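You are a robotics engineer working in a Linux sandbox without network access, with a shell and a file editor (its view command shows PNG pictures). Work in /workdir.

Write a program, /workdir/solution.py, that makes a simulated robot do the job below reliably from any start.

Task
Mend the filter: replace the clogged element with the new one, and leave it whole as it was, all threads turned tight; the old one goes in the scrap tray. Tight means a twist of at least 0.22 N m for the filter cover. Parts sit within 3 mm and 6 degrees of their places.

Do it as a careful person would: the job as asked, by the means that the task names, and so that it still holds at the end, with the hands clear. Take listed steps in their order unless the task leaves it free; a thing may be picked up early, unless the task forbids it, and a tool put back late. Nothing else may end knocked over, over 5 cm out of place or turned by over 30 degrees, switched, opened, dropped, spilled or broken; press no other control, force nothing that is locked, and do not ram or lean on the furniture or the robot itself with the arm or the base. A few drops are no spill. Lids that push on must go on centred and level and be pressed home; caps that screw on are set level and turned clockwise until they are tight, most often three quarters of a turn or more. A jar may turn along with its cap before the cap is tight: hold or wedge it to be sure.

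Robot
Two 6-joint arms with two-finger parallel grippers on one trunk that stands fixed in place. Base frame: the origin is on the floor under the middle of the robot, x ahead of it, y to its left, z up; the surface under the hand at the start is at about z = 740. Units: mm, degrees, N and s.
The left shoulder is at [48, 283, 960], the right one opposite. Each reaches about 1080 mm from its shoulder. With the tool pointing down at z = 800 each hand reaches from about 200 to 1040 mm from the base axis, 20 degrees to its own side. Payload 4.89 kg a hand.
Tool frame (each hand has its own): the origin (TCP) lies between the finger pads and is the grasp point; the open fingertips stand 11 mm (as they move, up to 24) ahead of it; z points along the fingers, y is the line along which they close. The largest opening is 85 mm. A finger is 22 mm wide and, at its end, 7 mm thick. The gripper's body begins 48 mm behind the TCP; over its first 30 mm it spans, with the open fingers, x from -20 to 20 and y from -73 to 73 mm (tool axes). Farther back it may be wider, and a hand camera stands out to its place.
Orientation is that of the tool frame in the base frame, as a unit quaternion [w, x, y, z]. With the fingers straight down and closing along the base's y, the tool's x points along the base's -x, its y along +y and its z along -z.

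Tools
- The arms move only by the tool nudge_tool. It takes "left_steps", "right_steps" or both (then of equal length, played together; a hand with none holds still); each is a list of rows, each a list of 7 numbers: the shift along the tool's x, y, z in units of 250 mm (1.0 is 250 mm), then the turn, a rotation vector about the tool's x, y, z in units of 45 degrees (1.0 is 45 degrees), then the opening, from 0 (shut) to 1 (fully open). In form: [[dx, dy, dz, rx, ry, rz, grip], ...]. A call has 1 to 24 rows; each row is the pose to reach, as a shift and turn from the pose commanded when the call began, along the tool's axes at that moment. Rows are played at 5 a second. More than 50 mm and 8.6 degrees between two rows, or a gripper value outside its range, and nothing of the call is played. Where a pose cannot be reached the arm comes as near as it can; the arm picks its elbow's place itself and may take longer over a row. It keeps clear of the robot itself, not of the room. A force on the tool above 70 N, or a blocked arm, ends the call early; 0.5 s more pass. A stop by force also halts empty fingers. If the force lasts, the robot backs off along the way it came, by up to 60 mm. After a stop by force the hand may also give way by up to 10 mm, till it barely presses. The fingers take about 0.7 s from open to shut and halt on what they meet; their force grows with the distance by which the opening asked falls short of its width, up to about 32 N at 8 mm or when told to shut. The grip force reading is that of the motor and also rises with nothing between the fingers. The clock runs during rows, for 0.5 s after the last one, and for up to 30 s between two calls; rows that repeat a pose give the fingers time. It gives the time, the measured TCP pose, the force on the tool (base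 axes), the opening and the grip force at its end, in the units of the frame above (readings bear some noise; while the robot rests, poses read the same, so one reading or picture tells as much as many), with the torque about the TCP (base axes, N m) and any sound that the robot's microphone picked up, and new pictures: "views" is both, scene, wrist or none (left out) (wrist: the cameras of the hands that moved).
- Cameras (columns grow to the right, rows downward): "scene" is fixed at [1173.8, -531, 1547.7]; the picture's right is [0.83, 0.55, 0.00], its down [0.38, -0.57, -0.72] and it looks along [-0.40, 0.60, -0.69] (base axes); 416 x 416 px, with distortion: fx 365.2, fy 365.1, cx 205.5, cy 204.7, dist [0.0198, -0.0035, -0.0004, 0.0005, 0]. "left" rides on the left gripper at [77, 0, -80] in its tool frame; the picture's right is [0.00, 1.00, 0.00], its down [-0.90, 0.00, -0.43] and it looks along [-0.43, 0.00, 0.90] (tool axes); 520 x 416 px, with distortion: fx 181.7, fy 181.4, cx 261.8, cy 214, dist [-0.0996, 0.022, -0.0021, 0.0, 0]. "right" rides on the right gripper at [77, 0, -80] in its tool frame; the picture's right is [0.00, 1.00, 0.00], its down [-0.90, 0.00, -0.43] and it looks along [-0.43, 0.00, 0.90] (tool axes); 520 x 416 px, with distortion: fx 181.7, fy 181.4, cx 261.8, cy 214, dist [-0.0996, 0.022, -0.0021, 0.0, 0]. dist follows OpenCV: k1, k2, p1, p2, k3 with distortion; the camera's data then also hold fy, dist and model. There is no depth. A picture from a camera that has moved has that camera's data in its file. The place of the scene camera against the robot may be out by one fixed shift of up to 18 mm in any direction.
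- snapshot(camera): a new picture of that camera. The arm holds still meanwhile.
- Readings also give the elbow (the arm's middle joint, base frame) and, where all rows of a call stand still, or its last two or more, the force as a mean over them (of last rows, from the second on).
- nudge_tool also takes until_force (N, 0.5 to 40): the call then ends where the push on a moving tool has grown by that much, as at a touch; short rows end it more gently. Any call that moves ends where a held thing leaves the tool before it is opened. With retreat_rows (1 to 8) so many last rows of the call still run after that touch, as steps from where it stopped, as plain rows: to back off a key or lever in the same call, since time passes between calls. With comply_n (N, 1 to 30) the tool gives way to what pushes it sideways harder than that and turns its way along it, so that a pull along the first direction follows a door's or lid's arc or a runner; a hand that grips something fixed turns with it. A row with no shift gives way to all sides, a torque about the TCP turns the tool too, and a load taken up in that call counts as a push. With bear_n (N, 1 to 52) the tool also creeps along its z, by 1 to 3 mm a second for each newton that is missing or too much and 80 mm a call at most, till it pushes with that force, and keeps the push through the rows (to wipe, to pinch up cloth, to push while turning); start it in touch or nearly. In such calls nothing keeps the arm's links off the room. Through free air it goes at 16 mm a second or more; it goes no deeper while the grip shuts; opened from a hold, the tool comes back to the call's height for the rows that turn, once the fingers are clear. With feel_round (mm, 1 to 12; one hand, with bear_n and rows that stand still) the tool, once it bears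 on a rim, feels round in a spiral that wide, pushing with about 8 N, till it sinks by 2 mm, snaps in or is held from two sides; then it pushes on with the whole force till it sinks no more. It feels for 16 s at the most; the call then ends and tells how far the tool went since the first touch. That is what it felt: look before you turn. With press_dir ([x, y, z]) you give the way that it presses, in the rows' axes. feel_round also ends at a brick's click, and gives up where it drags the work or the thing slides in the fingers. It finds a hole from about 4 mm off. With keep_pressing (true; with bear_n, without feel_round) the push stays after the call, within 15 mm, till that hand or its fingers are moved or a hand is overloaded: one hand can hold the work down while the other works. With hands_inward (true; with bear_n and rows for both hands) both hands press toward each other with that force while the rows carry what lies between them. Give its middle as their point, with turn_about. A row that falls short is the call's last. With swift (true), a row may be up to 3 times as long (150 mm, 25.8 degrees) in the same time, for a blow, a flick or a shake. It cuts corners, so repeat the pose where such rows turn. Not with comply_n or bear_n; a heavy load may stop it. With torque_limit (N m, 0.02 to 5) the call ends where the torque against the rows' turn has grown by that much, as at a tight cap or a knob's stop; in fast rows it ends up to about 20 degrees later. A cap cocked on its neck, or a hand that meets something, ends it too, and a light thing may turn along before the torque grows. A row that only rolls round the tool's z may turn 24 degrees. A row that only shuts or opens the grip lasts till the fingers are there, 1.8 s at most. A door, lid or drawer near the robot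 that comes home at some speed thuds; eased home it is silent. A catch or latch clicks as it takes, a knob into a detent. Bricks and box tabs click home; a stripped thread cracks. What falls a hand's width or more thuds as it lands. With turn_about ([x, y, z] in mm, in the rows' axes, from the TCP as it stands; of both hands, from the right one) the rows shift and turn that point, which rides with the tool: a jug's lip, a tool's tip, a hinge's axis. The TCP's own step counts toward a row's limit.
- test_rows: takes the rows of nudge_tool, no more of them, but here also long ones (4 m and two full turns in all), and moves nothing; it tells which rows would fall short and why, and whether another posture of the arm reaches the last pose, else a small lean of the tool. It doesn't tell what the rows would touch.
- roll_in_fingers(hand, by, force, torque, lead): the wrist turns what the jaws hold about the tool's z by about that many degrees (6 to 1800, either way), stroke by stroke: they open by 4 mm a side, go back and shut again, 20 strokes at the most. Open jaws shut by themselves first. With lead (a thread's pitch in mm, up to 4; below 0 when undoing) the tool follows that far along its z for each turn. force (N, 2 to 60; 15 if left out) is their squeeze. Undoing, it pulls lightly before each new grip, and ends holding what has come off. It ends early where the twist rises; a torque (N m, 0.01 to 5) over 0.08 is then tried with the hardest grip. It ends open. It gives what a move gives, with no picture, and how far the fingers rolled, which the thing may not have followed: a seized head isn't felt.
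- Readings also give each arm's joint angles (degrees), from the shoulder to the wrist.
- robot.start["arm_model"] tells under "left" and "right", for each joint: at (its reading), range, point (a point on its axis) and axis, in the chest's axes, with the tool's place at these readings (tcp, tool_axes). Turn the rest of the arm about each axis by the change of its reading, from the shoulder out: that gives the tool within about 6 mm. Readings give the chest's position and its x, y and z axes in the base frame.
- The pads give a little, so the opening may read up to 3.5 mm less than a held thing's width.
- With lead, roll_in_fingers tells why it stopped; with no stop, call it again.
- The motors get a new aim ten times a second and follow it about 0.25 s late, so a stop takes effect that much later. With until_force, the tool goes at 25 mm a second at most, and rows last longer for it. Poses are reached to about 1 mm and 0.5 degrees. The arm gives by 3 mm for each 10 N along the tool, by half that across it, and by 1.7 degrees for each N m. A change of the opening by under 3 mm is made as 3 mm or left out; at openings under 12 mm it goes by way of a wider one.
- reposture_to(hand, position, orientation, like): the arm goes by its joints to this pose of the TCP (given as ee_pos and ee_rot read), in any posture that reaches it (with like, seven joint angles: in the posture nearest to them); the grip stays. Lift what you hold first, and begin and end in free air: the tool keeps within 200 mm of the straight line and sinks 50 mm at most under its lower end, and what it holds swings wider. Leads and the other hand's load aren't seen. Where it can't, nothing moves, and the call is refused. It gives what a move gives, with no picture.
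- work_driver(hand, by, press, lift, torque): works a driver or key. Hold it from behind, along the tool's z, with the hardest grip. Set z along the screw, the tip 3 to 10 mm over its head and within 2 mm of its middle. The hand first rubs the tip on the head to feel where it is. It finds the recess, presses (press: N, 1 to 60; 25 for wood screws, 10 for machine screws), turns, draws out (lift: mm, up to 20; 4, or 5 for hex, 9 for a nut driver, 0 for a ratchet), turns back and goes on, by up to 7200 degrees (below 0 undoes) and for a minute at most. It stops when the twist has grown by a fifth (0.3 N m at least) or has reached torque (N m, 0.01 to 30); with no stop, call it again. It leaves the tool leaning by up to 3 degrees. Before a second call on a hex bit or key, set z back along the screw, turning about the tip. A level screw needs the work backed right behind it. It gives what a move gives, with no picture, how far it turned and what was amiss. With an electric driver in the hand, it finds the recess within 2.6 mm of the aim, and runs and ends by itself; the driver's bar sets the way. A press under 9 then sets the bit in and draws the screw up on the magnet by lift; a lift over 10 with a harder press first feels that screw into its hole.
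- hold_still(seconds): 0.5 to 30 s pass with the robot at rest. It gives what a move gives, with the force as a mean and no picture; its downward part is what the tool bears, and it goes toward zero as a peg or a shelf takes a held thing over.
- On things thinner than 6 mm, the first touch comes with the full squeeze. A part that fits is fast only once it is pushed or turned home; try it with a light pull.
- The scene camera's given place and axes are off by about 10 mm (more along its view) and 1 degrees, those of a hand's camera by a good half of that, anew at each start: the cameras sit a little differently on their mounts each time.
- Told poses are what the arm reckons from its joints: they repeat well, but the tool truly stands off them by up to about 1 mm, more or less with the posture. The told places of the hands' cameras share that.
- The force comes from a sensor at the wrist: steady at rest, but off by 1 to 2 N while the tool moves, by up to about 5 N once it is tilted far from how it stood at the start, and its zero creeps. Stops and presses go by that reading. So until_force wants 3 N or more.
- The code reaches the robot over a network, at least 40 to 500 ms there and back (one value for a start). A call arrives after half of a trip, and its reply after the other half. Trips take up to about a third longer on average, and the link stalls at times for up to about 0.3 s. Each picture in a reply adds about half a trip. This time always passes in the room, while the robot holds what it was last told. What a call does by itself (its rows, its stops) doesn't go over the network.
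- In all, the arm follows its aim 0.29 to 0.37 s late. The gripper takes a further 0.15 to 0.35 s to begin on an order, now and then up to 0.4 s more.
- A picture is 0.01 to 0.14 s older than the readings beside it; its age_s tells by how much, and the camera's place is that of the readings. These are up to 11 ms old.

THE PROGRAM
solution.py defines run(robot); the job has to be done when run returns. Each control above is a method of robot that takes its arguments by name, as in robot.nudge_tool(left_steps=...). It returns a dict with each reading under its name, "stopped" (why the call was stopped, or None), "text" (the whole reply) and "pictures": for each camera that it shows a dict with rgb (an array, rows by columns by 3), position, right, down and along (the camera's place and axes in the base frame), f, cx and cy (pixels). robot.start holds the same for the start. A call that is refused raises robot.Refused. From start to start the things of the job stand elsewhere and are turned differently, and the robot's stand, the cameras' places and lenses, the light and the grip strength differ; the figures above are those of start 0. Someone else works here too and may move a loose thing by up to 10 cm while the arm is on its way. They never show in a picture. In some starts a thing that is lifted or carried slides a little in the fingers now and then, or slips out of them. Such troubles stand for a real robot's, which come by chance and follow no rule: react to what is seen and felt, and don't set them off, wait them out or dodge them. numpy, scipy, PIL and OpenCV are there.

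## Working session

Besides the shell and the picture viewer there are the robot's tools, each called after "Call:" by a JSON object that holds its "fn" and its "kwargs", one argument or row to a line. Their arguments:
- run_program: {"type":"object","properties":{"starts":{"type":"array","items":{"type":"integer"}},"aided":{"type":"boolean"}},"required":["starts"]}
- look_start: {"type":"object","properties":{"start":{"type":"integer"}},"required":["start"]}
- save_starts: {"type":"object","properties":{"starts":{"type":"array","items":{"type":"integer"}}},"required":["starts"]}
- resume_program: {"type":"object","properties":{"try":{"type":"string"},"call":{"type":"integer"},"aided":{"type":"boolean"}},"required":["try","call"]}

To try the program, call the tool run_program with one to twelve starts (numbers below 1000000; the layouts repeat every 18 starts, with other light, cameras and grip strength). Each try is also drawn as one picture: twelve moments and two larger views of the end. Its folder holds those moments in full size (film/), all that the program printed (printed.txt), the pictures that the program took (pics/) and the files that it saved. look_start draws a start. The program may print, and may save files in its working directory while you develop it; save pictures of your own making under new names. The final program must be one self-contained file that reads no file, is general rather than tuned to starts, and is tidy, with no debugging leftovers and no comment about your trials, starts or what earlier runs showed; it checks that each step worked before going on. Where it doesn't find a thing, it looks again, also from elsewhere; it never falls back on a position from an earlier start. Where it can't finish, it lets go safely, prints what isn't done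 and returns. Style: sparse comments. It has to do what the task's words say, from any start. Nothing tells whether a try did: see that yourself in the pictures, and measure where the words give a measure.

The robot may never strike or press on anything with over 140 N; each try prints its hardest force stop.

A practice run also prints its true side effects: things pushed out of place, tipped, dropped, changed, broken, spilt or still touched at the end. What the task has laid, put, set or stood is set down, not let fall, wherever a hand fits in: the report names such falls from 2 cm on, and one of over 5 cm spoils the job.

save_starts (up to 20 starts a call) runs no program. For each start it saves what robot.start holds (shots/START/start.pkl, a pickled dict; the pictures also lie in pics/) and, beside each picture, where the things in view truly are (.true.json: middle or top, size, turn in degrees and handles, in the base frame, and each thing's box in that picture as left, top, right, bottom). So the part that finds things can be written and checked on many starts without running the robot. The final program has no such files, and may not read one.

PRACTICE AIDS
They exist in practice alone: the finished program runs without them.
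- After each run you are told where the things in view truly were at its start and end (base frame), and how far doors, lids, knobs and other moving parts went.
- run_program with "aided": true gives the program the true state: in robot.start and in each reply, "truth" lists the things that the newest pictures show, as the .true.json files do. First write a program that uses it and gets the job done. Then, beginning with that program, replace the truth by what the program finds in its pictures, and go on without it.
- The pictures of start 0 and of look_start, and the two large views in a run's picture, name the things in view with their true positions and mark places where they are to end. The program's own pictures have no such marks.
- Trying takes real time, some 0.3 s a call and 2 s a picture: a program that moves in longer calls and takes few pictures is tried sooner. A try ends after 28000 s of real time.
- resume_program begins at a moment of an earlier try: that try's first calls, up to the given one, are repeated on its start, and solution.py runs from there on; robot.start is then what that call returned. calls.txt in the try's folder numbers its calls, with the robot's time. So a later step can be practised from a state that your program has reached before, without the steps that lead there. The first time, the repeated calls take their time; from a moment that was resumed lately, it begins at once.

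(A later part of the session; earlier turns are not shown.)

```bash
cd /workdir && cat dev/src/47_find.py dev/src/50_eyes.py
```

```text
# ---------------------------------------------------------------- finding things

MARKS = {'leaflet': ['print'], 'filter': ['red'], 'tray': ['metal'], 'cover': ['black'], 'valve': ['blue'], 'spring': ['wire'],
         'old element': ['sludge', 'steel'], 'new element': ['paper', 'steel']}


class Patch:
    """The pixels round a place in one view, to try poses of a thing on."""

    def __init__(self, view, room, centre, radius, count=900):
        ring = view.pixels(centre + radius * np.vstack([np.eye(3), -np.eye(3), direction(np.arange(45, 360, 90))]))
        low, high = np.maximum(ring.min(0), 0), np.minimum(ring.max(0), view.shape)
        step = max(1.0, np.sqrt(np.prod(np.maximum(high - low, 1)) / count))
        pixels = pixel_grid(view, low, high, step).reshape(-1, 2)
        self.eye, self.rays = view.eye, view.rays(pixels) if len(pixels) else np.zeros((0, 3))
        self.depth, self.known = view.behind(room, self.rays)
        self.gains = view.gains(pixels, self.known)
        self.area = (step * np.linalg.norm(centre - view.eye) / view.focal[0]) ** 2 * (self.rays @ view.axes[:, 2]) ** 3

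    def score(self, thing, poses):
        """For each pose: the area that speaks for it less the area that speaks against it, and the area that can tell."""
        depth, look = thing.cast(poses.local(self.eye)[:, None], self.rays @ poses.frame)
        shown = (depth < self.depth + 0.5) * self.area
        telling = (self.known < LOOK['print']) & (look != self.known)
        return np.array([(self.gains[np.arange(len(self.rays)), look] * shown).sum(1), (shown * telling).sum(1)])


def evidence(views, room, name, pose):
    """How well the views bear out a pose, from -1 to 1, and how much of the thing each of them shows."""
    thing = THINGS[name]
    one = Pose(pose.centre[None], pose.axis[None], pose.yaw[None])
    score, area = sum(Patch(view, room.without(name), pose.centre, 1.1 * thing.size).score(thing, one)[:, 0] for view in views)
    return score / max(area, 1.0), area / len(views) / np.prod(np.sort(thing.high - thing.low)[1:])


def borne_out(views, room, name, pose):
    quality, shown = evidence(views, room, name, pose)
    return quality > 0.22 and shown > 0.06


def marked(gains, name):
    return np.maximum(gains[:, [LOOK[look] for look in MARKS[name]]].max(1), 0)


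def hints(view, room, name, count=3):
    """Places where the view has a spot of the thing's colour that nothing known accounts for."""
    grid = pixel_grid(view, (0, 0), view.shape, 2)
    pixels = grid.reshape(-1, 2)
    rays = view.rays(pixels)
    depth, known = view.behind(room, rays)
    places = view.eye + rays * depth[:, None]
    gains = marked(view.gains(pixels, known), name).reshape(grid.shape[:2]).astype(np.float32)
    size = 0.22 * THINGS[name].size * view.focal[0] / (view.eye[2] - TABLE)
    spots = cv2.GaussianBlur(gains, (0, 0), size) - 0.8 * cv2.GaussianBlur(gains, (0, 0), 3 * size)
    peaks = (spots == cv2.dilate(spots, np.ones((2 * int(2 * size) + 1,) * 2))) & (spots > 0.08)
    best = np.argsort(-(spots * peaks).ravel())[:min(count, peaks.sum())]
    lift = {'leaflet': 110.0, 'filter': 0.0}.get(name, 0.45 * (THINGS[name].high - THINGS[name].low)[2])
    return [places[i] + rays[i] * lift / rays[i, 2] for i in best]


def descend(views, room, name, rows, reach, scale, rounds):
    """Improve rows of (x, y, z, tilt, heading) by trial. With no scale for z they rest on what lies under them."""
    thing, rng = THINGS[name], np.random.default_rng(0)
    patches = [Patch(view, room, np.median(rows[:, :3], 0), thing.size + reach) for view in views]
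    for _ in range(rounds):
        if not scale[2]:
            rows[:, 2] = room.ground(rows) + thing.height(rows[:, 3]) if name in PARTS else TABLE
        scores = sum(patch.score(thing, pose_of(rows))[0] for patch in patches)
        top, scale = rows[np.argsort(-scores)[:8]], 0.62 * np.array(scale)
        rows = np.vstack([top, top[rng.integers(0, 8, 70)] + rng.normal(size=(70, 5)) * scale])
    return scores.max(), rows


def pose_of(rows):
    return Pose(rows[..., :3], direction(rows[..., 4], rows[..., 3]), rows[..., 4])


def rest_near(views, room, name, near, spread):
    """For each way to rest, the pose near a place that the views bear out best: (score, pose), best first."""
    rng, room, found = np.random.default_rng(0), room.without(name), []
    for tilt in PARTS[name].rests if name in PARTS else (0,):
        count = 300 if tilt % 180 or name not in PARTS else 100
        headings = rng.uniform(30, 150, count) if name == 'leaflet' else rng.uniform(0, 360, count)
        rows = np.column_stack([near + rng.normal(size=(count, 3)) * spread, np.full(count, tilt), headings])
        rows = descend(views, room, name, rows, 1.5 * spread, [0.6 * spread, 0.6 * spread, 0, 0, 25], 3)[1]
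        rows[8:24] = np.tile(rows[:8], (2, 1)) + np.outer(np.repeat([180 * (name != 'leaflet'), 0], 8), [0, 0, 0, 0, 1])
        score, rows = descend(views, room, name, rows, 0.4 * spread, [0.2 * spread, 0.2 * spread, 0, 0, 12], 4)
        found.append((score, pose_of(rows[0])))
    return sorted(found, key=lambda item: -item[0])


def haunts(room, name):
    """Poses that a part can fall into other than on open ground."""
    if name == 'spring':
        return [riding(room['valve'])] if 'valve' in room else []
    return [room.seat(name, over) for over in (0, *PARTS[name].catches)] if name in PARTS else []


def spot(view, room, name):
    """About where a thing is that may be anywhere in the view, or None."""
    found = [rest_near([view], room, name, near, 6 + 0.3 * THINGS[name].size)[0] for near in hints(view, room, name)]
    for _, pose in sorted(found, key=lambda item: -item[0]):
        quality, shown = evidence([view], room, name, pose)
        if quality > 0.33 and shown > (0.25 if name in PARTS else 0.12) and stands_out(view, room, name, pose):
            return pose
    return next((pose for pose in haunts(room, name) if borne_out([view], room, name, pose)), None)


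def track(views, room, name, rise=0.0):
    """A thing's pose close to where it was last, resting as it did, give or take a rise."""
    pose, riders, rng = room[name], room.riders(name), np.random.default_rng(0)
    tilted = name in PARTS and 1 < pose.tilt < 179
    turn, spread = 8.0 * (tilted or name not in PARTS), 4 + THINGS[name].size / 30
    scale = np.array([spread, spread, rise + 1e-6, 0, turn])
    for _ in range(3):
        rows = np.tile([*pose.centre, pose.tilt, heading(pose.axis) if tilted else pose.yaw], (90, 1))
        rows[1:] += rng.normal(size=(89, 5)) * scale
        rows = descend(views, room.without(name, *riders), 'laden' if riders else name, rows, 12, 0.6 * scale, 5)[1]
        before, pose = pose, pose_of(rows[0])
        if np.linalg.norm(pose.centre - before.centre) < spread:
            break
    if name == 'spring':
        return pose
    starts = [(pose, (4, 2.5, 1.5)), (pose, (7, 4, 2.5, 1.5))]
    starts += [(room[name], (4, 2.5, 1.5))] * bool(np.linalg.norm(pose.centre - room[name].centre) < 6)
    fits = [sharpen(views, room.having(name, start), name, [4, 4, rise, 0, 0, turn], reaches) for start, reaches in starts]
    return min(fits, key=lambda fit: fit[1])[0]


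def coil_axis(views, centre):
    """The spring's axis: it runs across the lines of its coils in every view."""
    planes = np.zeros((3, 3))
    for view in views:
        middle = view.pixels(centre)
        radius = 9 * view.focal[0] / np.linalg.norm(centre - view.eye)
        pixels = pixel_grid(view, middle - radius, middle + radius, 1).reshape(-1, 2)
        pixels = pixels[np.linalg.norm(pixels - middle, axis=1) < radius]
        if len(pixels) > 20:
            grey = np.log(cv2.GaussianBlur(view.beside_wood.mean(2), (0, 0), 0.6) + 0.1)
            slopes = np.column_stack([cv2.Scharr(grey, -1, *order)[pixels[:, 1], pixels[:, 0]] for order in ((1, 0), (0, 1))])
            (weak, strong), ways = np.linalg.eigh(slopes.T @ slopes)
            normal = unit(np.cross(*view.rays(middle + np.outer([-1, 1], ways[:, 1]))))
            planes += (strong - weak) / (strong + weak + 1e-9) * np.outer(normal, normal)
    choices = np.vstack([direction(np.arange(0.0, 180.0, 2.0)), UP])
    return choices[np.argmin(((choices @ planes) * choices).sum(1))]


def study(views, room, name, near):
    """The pose of a part from several close views, however it lies."""
    part, room, found = PARTS[name], room.without(name), []
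    starts = [pose for _, pose in rest_near(views, room, name, near, 4 + 0.15 * part.size)[:3]]
    for start in starts + [pose for pose in haunts(room, name) if np.linalg.norm((pose.centre - near)[:2]) < 40]:
        rows = np.tile([*start.centre, start.tilt, start.yaw], (60, 1))
        rows[1:] += np.random.default_rng(0).normal(size=(59, 5)) * [2, 2, 3, 6, 6]
        pose = pose_of(descend(views, room, name, rows, 10, [2, 2, 2, 5, 5], 6)[1][0])
        if name == 'spring':
            pose, miss = Pose(pose.centre, coil_axis(views, pose.centre)), 0.0
        else:
            pose, miss = sharpen(views, Room(room, **{name: pose}), name, [3, 3, 3, 12, 12, 12], (5, 4, 3, 2))
        quality, shown = evidence(views, room, name, pose)
        found.append((quality - miss + min(shown, 0.15) * 4, pose))
    pose = max(found, key=lambda item: item[0])[1]
    ends = [pose, Pose(pose.centre, -pose.axis)]
    pose = max(ends, key=lambda end: evidence(views, room, name, end)[0] if 180 in part.rests else -end.tilt)
    tilt = min(part.rests, key=lambda rest: abs(rest - pose.tilt))
    height = room.ground(pose.centre[None])[0] + part.height(tilt)
    if abs(tilt - pose.tilt) < 60 / part.size ** 0.6:
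        if abs(height - pose.centre[2]) < 3.5:
            return Pose(at(pose.centre, height), direction(heading(pose.axis), tilt))
        if tilt == 0:
            return Pose(pose.centre)
    return pose


def stands_out(view, room, name, pose):
    """Whether the thing's colour ends at its outline, as that of the floor or a cabinet would not."""
    around = Patch(view, Room(room, **{name: pose}), pose.centre, 1.8 * THINGS[name].size + 10)
    return name == 'leaflet' or (marked(around.gains, name) > 0.5).mean() < 0.15


def sharpen(views, room, name, spreads, reaches=(4, 2.5, 1.5), frame=np.eye(3)):
    """Fit a thing's outline, shifting and turning it on the frame's axes by about the spreads. Gives its pose and the mean miss."""
    trial = Room(room)

    def apply(values):
        trial.update(room.having(name, room[name].moved(frame @ values[:3], frame @ values[3:])))

    misses = fit_edges(views, trial, [name], apply, np.maximum(spreads, 1e-3), reaches)[1]
    return trial[name], np.append(np.minimum(np.abs(misses), 1), [1] * 3).mean()


def align(views, room, mount):
    """Fit the mount of one camera and the pose of the closed filter to views from all sides. Tells whether they all agree."""
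    mount[:] = 0
    apparent = [rest_near([view], room.without('cover'), 'filter', room['filter'].centre, 14.0)[0][1] for view in views]
    rows, sides = [np.eye(5)[2:] * 0.3], [np.zeros(3)]
    for view, pose in zip(views, apparent):
        ray = pose.centre - view.eye
        rows.append(np.hstack([np.eye(2), np.outer(ray[:2] / ray[2], view.told[2]) - view.told[:2]]))
        sides.append(pose.centre[:2])
    first = np.linalg.lstsq(np.vstack(rows), np.concatenate(sides), rcond=None)[0]
    yaw = np.degrees(np.angle(sum(np.exp(2j * np.radians(pose.yaw)) for pose in apparent))) / 2

    def apply(values):
        room['filter'] = Pose(at(first[:2] + values[:2], TABLE), UP, yaw + values[2])
        room['cover'] = room.seat('cover', -THREAD)
        mount[:] = values[3:] + [*first[2:], 0, 0, 0]

    misses = fit_edges(views, room, ['filter', 'cover'], apply, [10, 10, 5, 8, 8, 12, 0.7, 0.7, 0.7], (8, 6, 4, 2.5, 1.5))[1]
    room['filter'] = max((room['filter'].moved(0, turn * UP) for turn in (0, 180)), key=lambda pose: evidence(views, room, 'filter', pose)[0])
    agreed = np.sum(np.abs(misses) < 0.6) / max(len(misses), 100)
    return len(views) > 2 and agreed > 0.65 and min(evidence([view], room, 'filter', room['filter'])[0] for view in views) > 0.7


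# ---------------------------------------------------------------- looking round

HIGH = 1110.0    # the hands keep this high until they know what stands on the table


class Eyes:
    """The two hands, and what their cameras tell of the room."""

    def __init__(self, robot):
        self.robot, self.reply = robot, robot.start
        self.room, self.top = Room(), Top()
        self.hands = [Hand(self, side) for side in SIDES]
        self.main = self.active = self.hands[0]
        self.unsure = set()    # parts seen from afar only

    def other(self, hand):
        return self.hands[1 - self.hands.index(hand)]

    def use(self, hand):
        idle = self.other(hand)
        if np.abs(idle.pose - idle.home).max() > 20:
            idle.go(idle.home)
        self.active = hand
        return hand

    def look(self, hand):
        hand.feel()
        view = View(self.robot.snapshot(camera=hand.side)['pictures'][hand.side], hand.mount, self.top, hand.tool, hand.width)
        self.top.see(view)
        return view

    def circle(self, point, distance, count, hands=None, **limits):
        """Yield views of a point from so many sides."""
        plans = [(*vantages(hand, self.room, point, distance, count, **limits), hand) for hand in hands or self.hands]
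        _, poses, hand = min(plans, key=lambda plan: plan[0] + 40 * count * (plan[2] is not self.active))
        poses.sort(key=lambda pose: pose[3], reverse=bool(hand.pose[3] > hand.facing(point)))
        for pose in poses:
            try:
                self.use(hand).go(pose)
            except NoWay:
                continue
            yield self.look(hand)

    def close_views(self, name, count, hands=None):
        pose, riders = self.room[name], self.room.riders(name)
        top = pose.centre + (PARTS[name].height(180 - pose.tilt) + 14 * len(riders)) * UP
        views = list(self.circle(top, 30.0, count, hands, skip=(name, *riders)))
        if not views:
            raise Astray([name], 'cannot reach')
        return views

    def scan(self, near, distance, **limits):
        """Yield views of the whole table, from one place outward."""
        points = np.array([at(near[:2] + offset, TABLE) for offset in itertools.product(np.arange(-720, 721, 240), repeat=2)])
        points = points[self.top.holds(points, 30) & (self.room.beyond_leaflet(points) < 1)]
        for point in points[np.argsort(np.linalg.norm(points - near, axis=1))]:
            yield from self.circle(point, distance, 2, **limits)

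    def search(self, names, views):
        for view in views:
            for name in names:
                pose = None if name in self.room else spot(view, self.room, name)
                if pose is not None:
                    self.room[name] = pose
                    self.unsure |= {name} & set(PARTS)
            for name in names:
                if name in self.unsure:
                    self.examine(name)
            if all(name in self.room for name in names):
                return
        raise Astray([name for name in names if name not in self.room], 'cannot find')

    def examine(self, name):
        """Find out from close by how a part lies, or that it is not there."""
        views, near = self.close_views(name, 3), self.room[name].centre
        self.room.forget(name)
        self.unsure &= set(self.room)
        pose = self.room[name] = study(views, self.room.without(*self.unsure), name, near)
        spring = None if 'spring' in self.unsure else self.room.get('spring')
        if name == 'valve' and (spring is None or np.linalg.norm(spring.centre - pose.centre) < 30):
            trial = Room(self.room, valve=Pose(pose.centre), spring=riding(Pose(pose.centre)))
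            trial.put(name, track(views, trial, name, 2.0))
            if min(evidence(views, trial, each, trial[each])[0] for each in ('valve', 'spring')) > 0.33:
                self.room.update(trial)
                self.unsure.discard('spring')
        if not borne_out(views, self.room, name, self.room[name]):
            self.room.forget(name)

    def confirm(self, views, name, rise=0.0):
        """Follow a thing and what rides on it in the views, and forget what they do not bear out."""
        if name in self.room:
            self.room.put(name, track(views, self.room, name, rise))
            for each in (name, *self.room.riders(name)):
                if each in self.room and not borne_out(views, self.room, each, self.room[each]):
                    self.room.forget(each)
        return name in self.room

    def review(self, view, names):
        """Note the things that have plainly gone elsewhere. Tells whether there are any."""
        moved = False
        for name in names:
            quality, shown = evidence([view], self.room, name, self.room[name])
            if shown > 0.3 and quality < 0.05:
                pose = spot(view, self.room.without(name, *self.room.riders(name)), name)
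                if pose is not None and np.linalg.norm(pose.centre - self.room[name].centre) > 12:
                    self.room.put(name, pose)
                    self.unsure |= {name} & set(PARTS)
                    moved = True
        return moved

    def inspect(self, hand, name):
        """Look at a part from where the hand is, and at all else that shows."""
        view, known = self.look(hand), len(self.room)
        self.confirm([view], name)
        others = [n for n in ('tray', *PARTS) if n in self.room and n not in (name, 'spring') and not self.room.on_filter(n)]
        if self.review(view, others) or len(self.room) < known:
            raise Changed()
        return self.room[name]

    def calibrate(self, hand):
        """Find how a hand's camera sits, and just where the filter stands."""
        self.room['cover'] = self.room.seat('cover', -THREAD)
        for sides in (3, 4, 5):
            views = list(self.circle(self.room['filter'].centre + 150 * UP, 170.0, 1, [hand])) + self.close_views('cover', sides, [hand])
            if align(views, self.room, hand.mount):
                return views
        raise Failed('cannot make out the filter')

    def get_ready(self):
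        for hand in self.hands:
            self.top.see(View(self.robot.start['pictures'][hand.side], hand.mount, self.top))
            hand.follow([np.array([*hand.pose[:2], HIGH, 0, 0])])

    def survey(self):
        middle = self.top.cells[self.top.inward > 0].mean(0)
        self.search(['leaflet', 'filter'], self.scan(middle, HIGH - TABLE, lowest=HIGH - 1))
        self.main = min(self.hands, key=lambda hand: np.linalg.norm((hand.arm.base - self.room['filter'].centre)[:2]))
        views = self.calibrate(self.other(self.main)) + self.calibrate(self.main)
        self.room['leaflet'] = rest_near(views, self.room, 'leaflet', self.room['leaflet'].centre, 25.0)[0][1]
        for name in ('tray', 'new element'):
            self.search([name], itertools.chain(views[::-1], self.scan(self.room['filter'].centre, 250.0)))
        self.room.update({name: self.room.seat(name) for name in ('old element', 'valve', 'spring')})

    def note_grip(self, hand, name, pose, riders):
        """The jaws have centred a part that stood at this pose: see where their middle truly is."""
        flat, pose = np.array([1.0, 0.0, 1.0]), hand.in_hand(pose)
        hand.hold(name, Pose(pose.centre * flat, pose.axis * flat), riders)
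        if name != 'spring':
            room = Room(self.room, **{each: hand.in_room(held) for each, held in hand.load})
            seen = sharpen([self.look(hand)], room, name, [1.2, 1.5, 5, 0, 4, 0], frame=hand.axes)[0]
            hand.middles.append(np.clip(hand.in_hand(seen).centre[1], -1.5, 1.5))
        hand.hold(name, hand.load[0][1].moved([0, np.median(hand.middles or 0), 0]), riders)

    def check_grip(self, hand):
        """Look whether the held part has slid or swung in the fingers."""
        (name, held), riders = hand.load[0], [rider for rider, _ in hand.load[1:]]
        slides, swings = np.array(list(itertools.product(np.arange(0.0, 37.0, 2.0), (0, 5, -5, 10, -10, 16, -16, 24, -24)))).T
        turns = Rotation.from_rotvec(np.outer(swings, [0, 1, 0]), degrees=True)
        centres, axes = turns.apply(held.centre) - np.outer(slides, hand.axes[2]), turns.apply(held.axis)
        view, thing = self.look(hand), THINGS['laden' if riders else name]
        patch = Patch(view, self.room, hand.tool.world(centres.mean(0)), thing.size + 25, 4000)
        scores, areas = patch.score(thing, Pose(hand.tool.world(centres), axes @ hand.axes.T))
        best = np.argmax(scores)
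        if scores[best] - scores[0] > 0.15 * areas[0] and (slides[best] > 4 or abs(swings[best]) > 5):
            hand.hold(name, Pose(centres[best], axes[best]), riders)
            raise Bumped(f'the {name} has slid in the fingers')
```

```bash
cd /workdir && cat dev/src/60_job.py
```

```text
# ---------------------------------------------------------------- the job

TIGHT = 0.36
STACK = ('old element', 'new element', 'valve', 'spring', 'cover')
SPIRAL = [np.zeros(3)] + [radius * direction(angle) for radius, angles in ((1.1, (0, 180, 90, 270)), (2.0, (0, 180, 60, 240, 120, 300)))
                          for angle in angles]


class Job(Eyes):
    def __init__(self, robot):
        super().__init__(robot)
        self.move = None
        self.shifts = dict.fromkeys(PARTS, 0)
        self.bumps = 0
        self.flats = None        # a heading across two of the cover's flats
        self.screwed = True
        self.laid = set()        # parts set where they have to end,
        self.unchecked = set()   # and those of them that want a look
        self.wanted = STACK

    # ---- carrying

    def free_spots(self, name, near):
        """Bare places on the table in front of the leaflet, as rows of (x, y, cost), nearest first."""
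        room, offsets = self.room, np.arange(-540.0, 541.0, 30.0)
        points = np.array([room['filter'].centre + [a, b, 5] for a in offsets for b in offsets])
        points = points[(room.beyond_leaflet(points) < -40) & self.top.bare(points)]
        skip = (name, *room.riders(name))
        gap = np.minimum(room.gap(points, skip), room.gap(points + 25 * UP, skip)) - PARTS[name].radius
        gap[room.without(*skip).ground(points) > TABLE + 1] = 0
        others = [np.linalg.norm(points - room[n].centre, axis=1) for n in PARTS if n in room and n not in skip]
        crowd = np.maximum(0, 120 - np.min(others + [np.full(len(points), 999.0)], 0))
        cost = 0.5 * np.linalg.norm(points[:, :2] - near[:2], axis=1) + 2 * np.maximum(0, 45 - gap) + crowd
        spots = np.column_stack([points[:, :2], cost])[gap > 18]
        return spots[np.argsort(spots[:, 2])]

    def ready_spots(self, name, spots):
        """Those spots from which the main hand can take the standing part with its fingers straight down."""
        part, hand = PARTS[name], self.main
        held = grasp(part, 0.0, 0.0, [(part.seat - part.floor, 0.0, 0.0)])
        spots = spots[np.linalg.norm(spots[:, :2] - hand.arm.base[:2], axis=1) < hand.arm.upper + hand.arm.fore + 80][:60]
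        centres = np.column_stack([spots[:, :2], np.full(len(spots), TABLE + part.half)])
        cost = np.min([comfort(hand, self.room, holding(held, centres, hand.facing(centres) + roll, 0.0), 50.0,
                               min(85.0, part.width + 26.0), skip=(name, *self.room.riders(name))) for roll in (-90, -45, 0, 45, 90)], 0)
        return np.column_stack([spots[:, :2], spots[:, 2] + cost])[np.isfinite(cost)]

    def plan(self, name, goals, hands=None, leans=LEANS, pose=None):
        if not len(goals.spots):
            return None
        riders = self.room.riders(name)
        seated = pose is None and self.room.on_filter(name) and self.room[name].tilt < 12
        return plan_move(self.room, name, pose or self.room[name], goals, hands or [self.main, self.other(self.main)],
                         leans[np.abs(leans) <= 20] if riders else leans, seated, riders, 20.0 * min(self.bumps, 4))

    def take(self, name, move):
        """Go over a part, look at it again, grip it and lift it."""
        hand, before, self.move = self.use(move.hand), self.room[name], move
        if hand.opening > move.opening + 3:
            hand.grip(move.opening)
        hand.go(raised(move.pick, move.hover))
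        if hand.opening < move.opening - 3:
            hand.grip(move.opening)
        pose, riders = self.inspect(hand, name), self.room.riders(name)
        if np.linalg.norm(pose.centre - before.centre) > 6 or pose.axis @ before.axis < 0.99:
            raise Changed()
        yaw = move.pick[3] + wrap(heading(pose.axis) - heading(before.axis)) * (4 < pose.tilt < 176)
        pick = holding(move.held.moved([0, np.median(hand.middles or 0), 0]), pose.centre[None], [yaw], move.pick[4])[0]
        hand.settle(raised(pick, move.hover))
        self.room.forget(name)
        self.laid -= {name, *riders}
        if hand.follow([pick], 4.0, until_force=5):
            raise Bumped(f'a finger met something on the way down to the {name}')
        hand.settle(pick)
        hand.grip(0)
        if abs(hand.width - PARTS[name].width) > 4.5:
            raise Bumped(f'the fingers shut to {hand.width} mm on the {name}')
        self.note_grip(hand, name, pose, riders)
        if move.lift > 12 and hand.follow([raised(pick, 8.0)], 2.0, until_force=15):
            raise Bumped(f'the {name} is stuck')
        hand.follow([raised(pick, move.lift)], 12.0)

    def release(self, move):
        hand = move.hand
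        load = {name: hand.in_room(pose) for name, pose in hand.load}
        name = hand.load[0][0]
        hand.grip(PARTS[name].loose)
        self.room.update(load)
        rest = at(load[name].centre, move.goals.ground + PARTS[name].height(move.goals.tilt))
        self.room.put(name, Pose(rest, direction(heading(load[name].axis), move.goals.tilt)))
        hand.rise(max(move.hover, 30.0))
        return set(load)

    def set_down(self, move):
        hand, name = move.hand, move.hand.load[0][0]
        hand.go(raised(move.place, move.goals.lift))
        if not any(hand.follow([raised(move.place, by)], step, until_force=3.5) for by, step in ((14.0, 3.0), (-12.0, 1.6))):
            raise Bumped(f'nothing under the {name}')
        if hand.pose[2] > move.place[2] + 20:
            raise Bumped(f'something under the {name}')
        return self.release(move)

    def way_up(self, name, spots, pose, steps):
        """The first of at most so many moves that leave a part standing."""
        part = PARTS[name]
        if steps == 1:
            return self.plan(name, Goals(spots[::max(1, len(spots) // 24)]), pose=pose)
        now = pose or self.room[name]
        roomy = spots[self.room.gap(np.column_stack([spots[:, :2], np.full(len(spots), TABLE + 5)]), (name,)) > 75]
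        for tilt in [t for t in part.rests[1:] if -100 < t - now.tilt < 25]:
            for spot, way in itertools.product(roomy[::max(1, len(roomy) // 14)], np.arange(0.0, 360.0 if tilt < 180 else 1.0, 45.0)):
                there = Pose(at(spot, TABLE + part.height(tilt)), direction(way, tilt))
                move = self.plan(name, Goals(spot, tilt=tilt, headings=np.array([way])), pose=pose)
                if move and self.way_up(name, spots, there, steps - 1):
                    return move
        return None

    def bring_near(self, name):
        """One move toward having a part stand on the table within easy reach of the main hand."""
        pose = self.room[name]
        move = self.plan(name, Goals(self.ready_spots(name, self.free_spots(name, self.room['filter'].centre))[:30]))
        spots = self.free_spots(name, pose.centre)[:200]
        if pose.tilt < 20:
            move = move or self.plan(name, Goals(self.ready_spots(name, spots)))
        for steps in (1, 2, 3):
            move = move or self.way_up(name, spots, None, steps)
        self.shifts[name] += 1
        if self.shifts[name] > 14:
            raise Astray([name], 'cannot move')
        if move is None:
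            return self.roll_out(name)
        self.take(name, move)
        self.set_down(move)
        if pose.tilt > 4:
            self.unsure.add(name)
        else:
            self.inspect(move.hand, name)

    def roll_out(self, name):
        """Stroke a part out of a place where the fingers cannot get round it."""
        stroke = plan_stroke(self.room, name, self.hands)
        if stroke is None:
            raise Astray([name], 'cannot reach')
        hand, start, end = stroke
        self.use(hand).grip(0)
        hand.go(raised(start, 25.0))
        self.unsure.add(name)
        if hand.follow([raised(start, -8.0)], 1.2, until_force=3.5):
            hand.follow([hand.pose + end - start], 1.5)
        hand.rise(35.0)
        hand.grip(50.0)

    def scrap(self, name):
        tray, tilt = self.room['tray'], self.room[name].tilt
        offsets = np.array([(a, b, 0) for a in (-30, -15, 0, 15, 30) for b in (-12, 0, 12)], float)
        spots = np.column_stack([tray.world(offsets)[:, :2], 2 * np.linalg.norm(offsets, axis=1)])
        if tilt < 45:
            goals = Goals(spots, TABLE + TRAY_FLOOR)
        else:
            goals = Goals(np.repeat(spots[4:11:3], 2, 0), TABLE + TRAY_FLOOR, 90.0, tray.yaw + np.tile([0.0, 180.0], 3))
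        move = self.plan(name, goals)
        if self.room.in_place(name) and (move is None or self.bumps > 2):
            return self.lay({name})
        if move is None:
            return self.bring_near(name)
        self.take(name, move)
        move.hand.go(raised(move.place, goals.lift))
        view = self.look(move.hand)
        if not self.confirm([view], 'tray'):
            self.search(['tray'], [view])
        move.place[:2] += self.room['tray'].world(tray.local(at(move.spot, TABLE)))[:2] - move.spot[:2]
        self.lay(self.set_down(move))

    # ---- putting back

    def lay(self, names):
        self.laid |= names
        self.unchecked |= names

    def install(self, name):
        part, hand, room = PARTS[name], self.main, self.room
        under = {'valve': ('filter', 'new element'), 'spring': ('valve',)}.get(name, ('filter',))
        seat = at(np.mean([room[each].centre for each in under], 0), TABLE + part.seat)
        goals = Goals(at(seat, 0), seat[2] - part.half, floor=TABLE + part.floor, lift=part.mouth + 5 - part.seat + part.half)
        move = self.plan(name, goals, [hand], np.zeros(1)) if room[name].tilt < 4 else None
        if move is None:
            return self.bring_near(name)
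        self.take(name, move)
        hand.go(raised(move.place, goals.lift))
        self.insert(move, seat)
        if name == 'cover':
            self.screw_on()
        else:
            self.lay(self.release(move))

    def insert(self, move, seat):
        """Lower the held part to its seat. Where it catches on an edge, try a little to the sides."""
        hand, (name, held), aim = move.hand, move.hand.load[0], seat

        def over(point, height):
            return raised(holding(held, point[None], move.place[3:4], -pitch(held))[0], height)

        if name != 'spring':
            self.check_grip(hand)
        hand.settle(over(aim, move.goals.lift))
        for catch in PARTS[name].catches:
            doubt = 3.0
            for offset in SPIRAL:
                point = aim + offset @ tool_axes(move.place).T
                hand.follow([over(point, catch + doubt)], 3.0, until_force=4)
                if hand.pose[2] > over(point, catch + doubt + 3)[2]:
                    raise Bumped(f'something is in the way of the {name}')
                hand.settle(over(point, catch + doubt))
                if hand.sink(doubt + 1.7):
                    aim = point
                    break
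                catch, doubt = hand.pose[2] - over(point, 0.0)[2], 2.0
                hand.follow([over(point, catch + doubt)])
            else:
                raise Bumped(f'the {name} does not go in')
        hand.follow([over(aim, -6.0)], 1.0, until_force=3.5)
        if hand.pose[2] > over(aim, 4.0)[2]:
            raise Bumped(f'the {name} does not go home')

    def check(self):
        """Look at what has been laid uppermost on the filter, or else in the tray."""
        name = max(self.unchecked, key=STACK.index)
        under = {name} if name == 'old element' else set(STACK[1:STACK.index(name) + 1])
        name = 'valve' if name in self.room.riders('valve') else name
        views = self.close_views(name, 2, None if name == 'old element' else [self.main])
        self.unchecked -= {name, *self.room.riders(name)}
        if name == 'old element':
            self.confirm(views, 'tray')
        if self.confirm(views, name, 3.0 * (name != 'old element')) and 'tray' in self.room and self.room.in_place(name):
            self.unchecked -= under

    # ---- the thread

    def grip_cover(self, roll):
        """Grip the cover on the filter across two flats, with the wrist rolled about so far. Gives force and twist before."""
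        hand, centre = self.use(self.main), self.room.seat('cover', -THREAD / 2).centre
        yaw = hand.facing(centre) + roll
        pose = np.array([*centre + tip_reach(58) * UP, yaw + (self.flats - yaw + 15) % 30 - 15, 0.0])
        if hand.opening < 85:
            hand.grip(85.0)
        if np.linalg.norm(hand.pose[:3] - pose[:3]) > 15:
            hand.go(raised(pose, 45.0))
            if hand.follow([pose], 5.0, until_force=7):
                raise Bumped('a finger met the cover')
        elif abs(hand.pose[3] - pose[3]) > 2:
            hand.roll(hand.pose[3] - pose[3], step=23.0)
        hand.settle(pose)
        rest = hand.feel()
        hand.grip(0)
        if abs(hand.width - 58.5) > 4:
            raise Bumped(f'the fingers shut to {hand.width} mm on the cover')
        if np.hypot(*(hand.feel()[0] - rest[0])[:2]) > 25:
            raise Bumped('the cover is not midway between the fingers')
        return rest

    def turn_cover(self, angle, **options):
        """Clockwise by this angle, following the thread. Gives the angle made and whether the twist ended it."""
        hand, start, stopped = self.main, self.main.pose[3], False
        for share in np.diff(np.linspace(0, angle, 1 + int(np.ceil(abs(angle) / 190)))):
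            stopped = stopped or hand.roll(share, share / 360 * PITCH, **options)
        self.flats += hand.pose[3] - start
        return start - hand.pose[3], stopped

    def comes_free(self, rest):
        hand, before = self.main, self.main.pose[2]
        hand.play([[0, 0, -z, 0, 0, 0] for z in (1, 2, 3, 3, 3)])
        free = hand.pose[2] - before > 2 and hand.feel()[0][2] - rest[0][2] > -3
        hand.play([[0, 0, z, 0, 0, 0] for z in (1, 2, 3)])
        return free

    def unscrew(self):
        for _ in range(10):
            rest = self.grip_cover(-135.0)
            self.turn_cover(-270.0)
            if self.comes_free(rest):
                self.main.grip(85.0)
                self.room['cover'], self.screwed = self.room.seat('cover'), False
                return
        raise Failed('the cover does not come off')

    def pull_tight(self, rest):
        for _ in range(14):
            self.turn_cover(2.5)
            if self.main.feel()[1][2] - rest[1][2] > TIGHT:
                return True
        return False

    def screw_on(self):
        hand, turned = self.main, 0.0
        hand.load, self.flats, self.screwed = [], hand.pose[3], True
        self.room['cover'] = self.room.seat('cover')
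        while turned < 1900:
            rest = self.grip_cover(135.0)
            if turned < 300:
                hand.play([[0, 0, 0.8, 0, 0, 0], [0, 0, 1.5, 0, 0, 0]])
            angle, stopped = self.turn_cover(255.0, torque_limit=0.2)
            turned += max(angle, 30.0)
            if stopped and self.pull_tight(rest):
                hand.grip(85.0)
                hand.rise(45.0)
                self.room['cover'] = self.room.seat('cover', -min(THREAD, turned / 360 * PITCH))
                return self.lay({'cover'} | self.laid & {'old element'})
        raise Bumped('the cover does not get tight')

    # ---- mishaps

    def put_aside(self, hand):
        """Set what the hand holds down on the table, upright if that can be done."""
        (name, held), move = hand.load[0], self.move
        part, centre = PARTS[name], hand.in_room(held).centre
        if np.linalg.norm((centre - self.room['filter'].centre)[:2]) < 30:
            if hand.follow([raised(hand.pose, max(0.0, TABLE + part.mouth + 5 + part.half - centre[2]))], 3.0, until_force=20):
                raise Bumped(f'the {name} is stuck')
        spots = self.free_spots(name, centre)[:60]
        for tilt, sign in itertools.product(part.rests, (1, -1)):
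            lean, move.goals = wrap(-pitch(held) - sign * tilt), Goals(spots, tilt=tilt)
            if len(spots) and LEANS.min() - 3 <= lean <= LEANS.max() + 3:
                _, places, costs = placings(hand, self.room, name, held, move.goals, lean, ())
                if np.isfinite(costs).any():
                    move.place = places[np.argmin(costs + 0.2 * np.abs(places[:, 3] - hand.pose[3]))]
                    self.set_down(move)
                    return self.unsure.add(name)
        raise Bumped(f'no place for the {name}')

    def let_go(self, hand):
        """Lower whatever is still between the fingers until it bears on something, open them and draw back."""
        hand.load = []
        hand.feel()
        if hand.opening == 0 and hand.width > 8:
            with contextlib.suppress(Bumped):
                hand.follow([raised(hand.pose, min(0.0, TABLE + 22 - hand.pose[2]))], 2.0, until_force=4)
        if hand.opening == 0:
            hand.grip(min(85.0, max(hand.width + 18, 50.0)))
        with contextlib.suppress(Bumped):
            hand.rise(np.clip(TABLE + 160 - hand.pose[2], 15.0, 60.0))

    def recover(self, trouble):
        hand = self.active
        self.unchecked = set(self.laid)
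        if hand.load and not isinstance(trouble, Dropped):
            with contextlib.suppress(Bumped, Dropped):
                return self.put_aside(hand)
        self.let_go(hand)

    # ---- the order of work

    def next_part(self):
        """The first part that is not yet where it has to end. What was laid on top of it has to come off again."""
        self.laid = {name for name in self.laid if self.room.in_place(name)}
        name = next((name for name in self.wanted if name not in self.laid), None)
        if name in STACK[1:]:
            self.laid &= set(STACK[:STACK.index(name)])
        self.unchecked &= self.laid
        return name

    def step(self):
        """Do the next thing. Gives False when nothing is left."""
        room = self.room
        lost = [name for name in ('tray', 'cover', *self.wanted[:-1]) if name not in room]
        if self.flats is None:
            self.survey()
            self.flats = float(room['filter'].yaw)
        elif lost:
            self.search(lost, itertools.chain([self.look(self.active)], self.scan(self.active.tool.centre, 230.0)))
        elif self.unsure:
            self.examine(max(self.unsure))
        else:
            name = self.next_part()
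            in_way = [each for each in STACK[:0:-1] if each not in self.laid and room.on_filter(each) and each not in room.riders('valve')]
            if self.screwed and 'cover' not in self.laid:
                self.unscrew()
            elif in_way:
                self.bring_near(in_way[0])
            elif self.unchecked:
                self.check()
            elif name == 'old element':
                self.scrap(name)
            elif name:
                self.install(name)
            else:
                return False
        return True

    def mend(self):
        self.get_ready()
        for _ in range(100):
            try:
                if not self.step():
                    return
            except Changed:
                continue
            except (Bumped, Dropped) as trouble:
                self.bumps += isinstance(trouble, Bumped)
                if self.bumps > 10:
                    raise
                self.recover(trouble)
            except Astray as trouble:
                # The filter can still be made whole when only the old element has got away.
                inside = 'old element' in self.room and self.room.on_filter('old element')
                if trouble.names != ['old element'] or inside:
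                    raise
                self.wanted = STACK[1:]
                self.laid.discard('old element')
                self.unsure.discard('old element')
        raise Failed('too many mishaps')

    def withdraw(self):
        for hand in (self.active, self.other(self.active)):
            with contextlib.suppress(Bumped, Failed):
                hand.go(hand.home)


def run(robot):
    job, why = Job(robot), 'the old element has got away'
    try:
        job.mend()
    except Exception as trouble:
        why = trouble
        if job.active.opening == 0:
            with contextlib.suppress(Bumped, Failed):
                job.recover(trouble)
    job.withdraw()
    missing = [name for name in STACK if name not in job.laid]
    if missing:
        print(f'Not done ({why}). Not in place: the ' + ', the '.join(missing) + '.')
```

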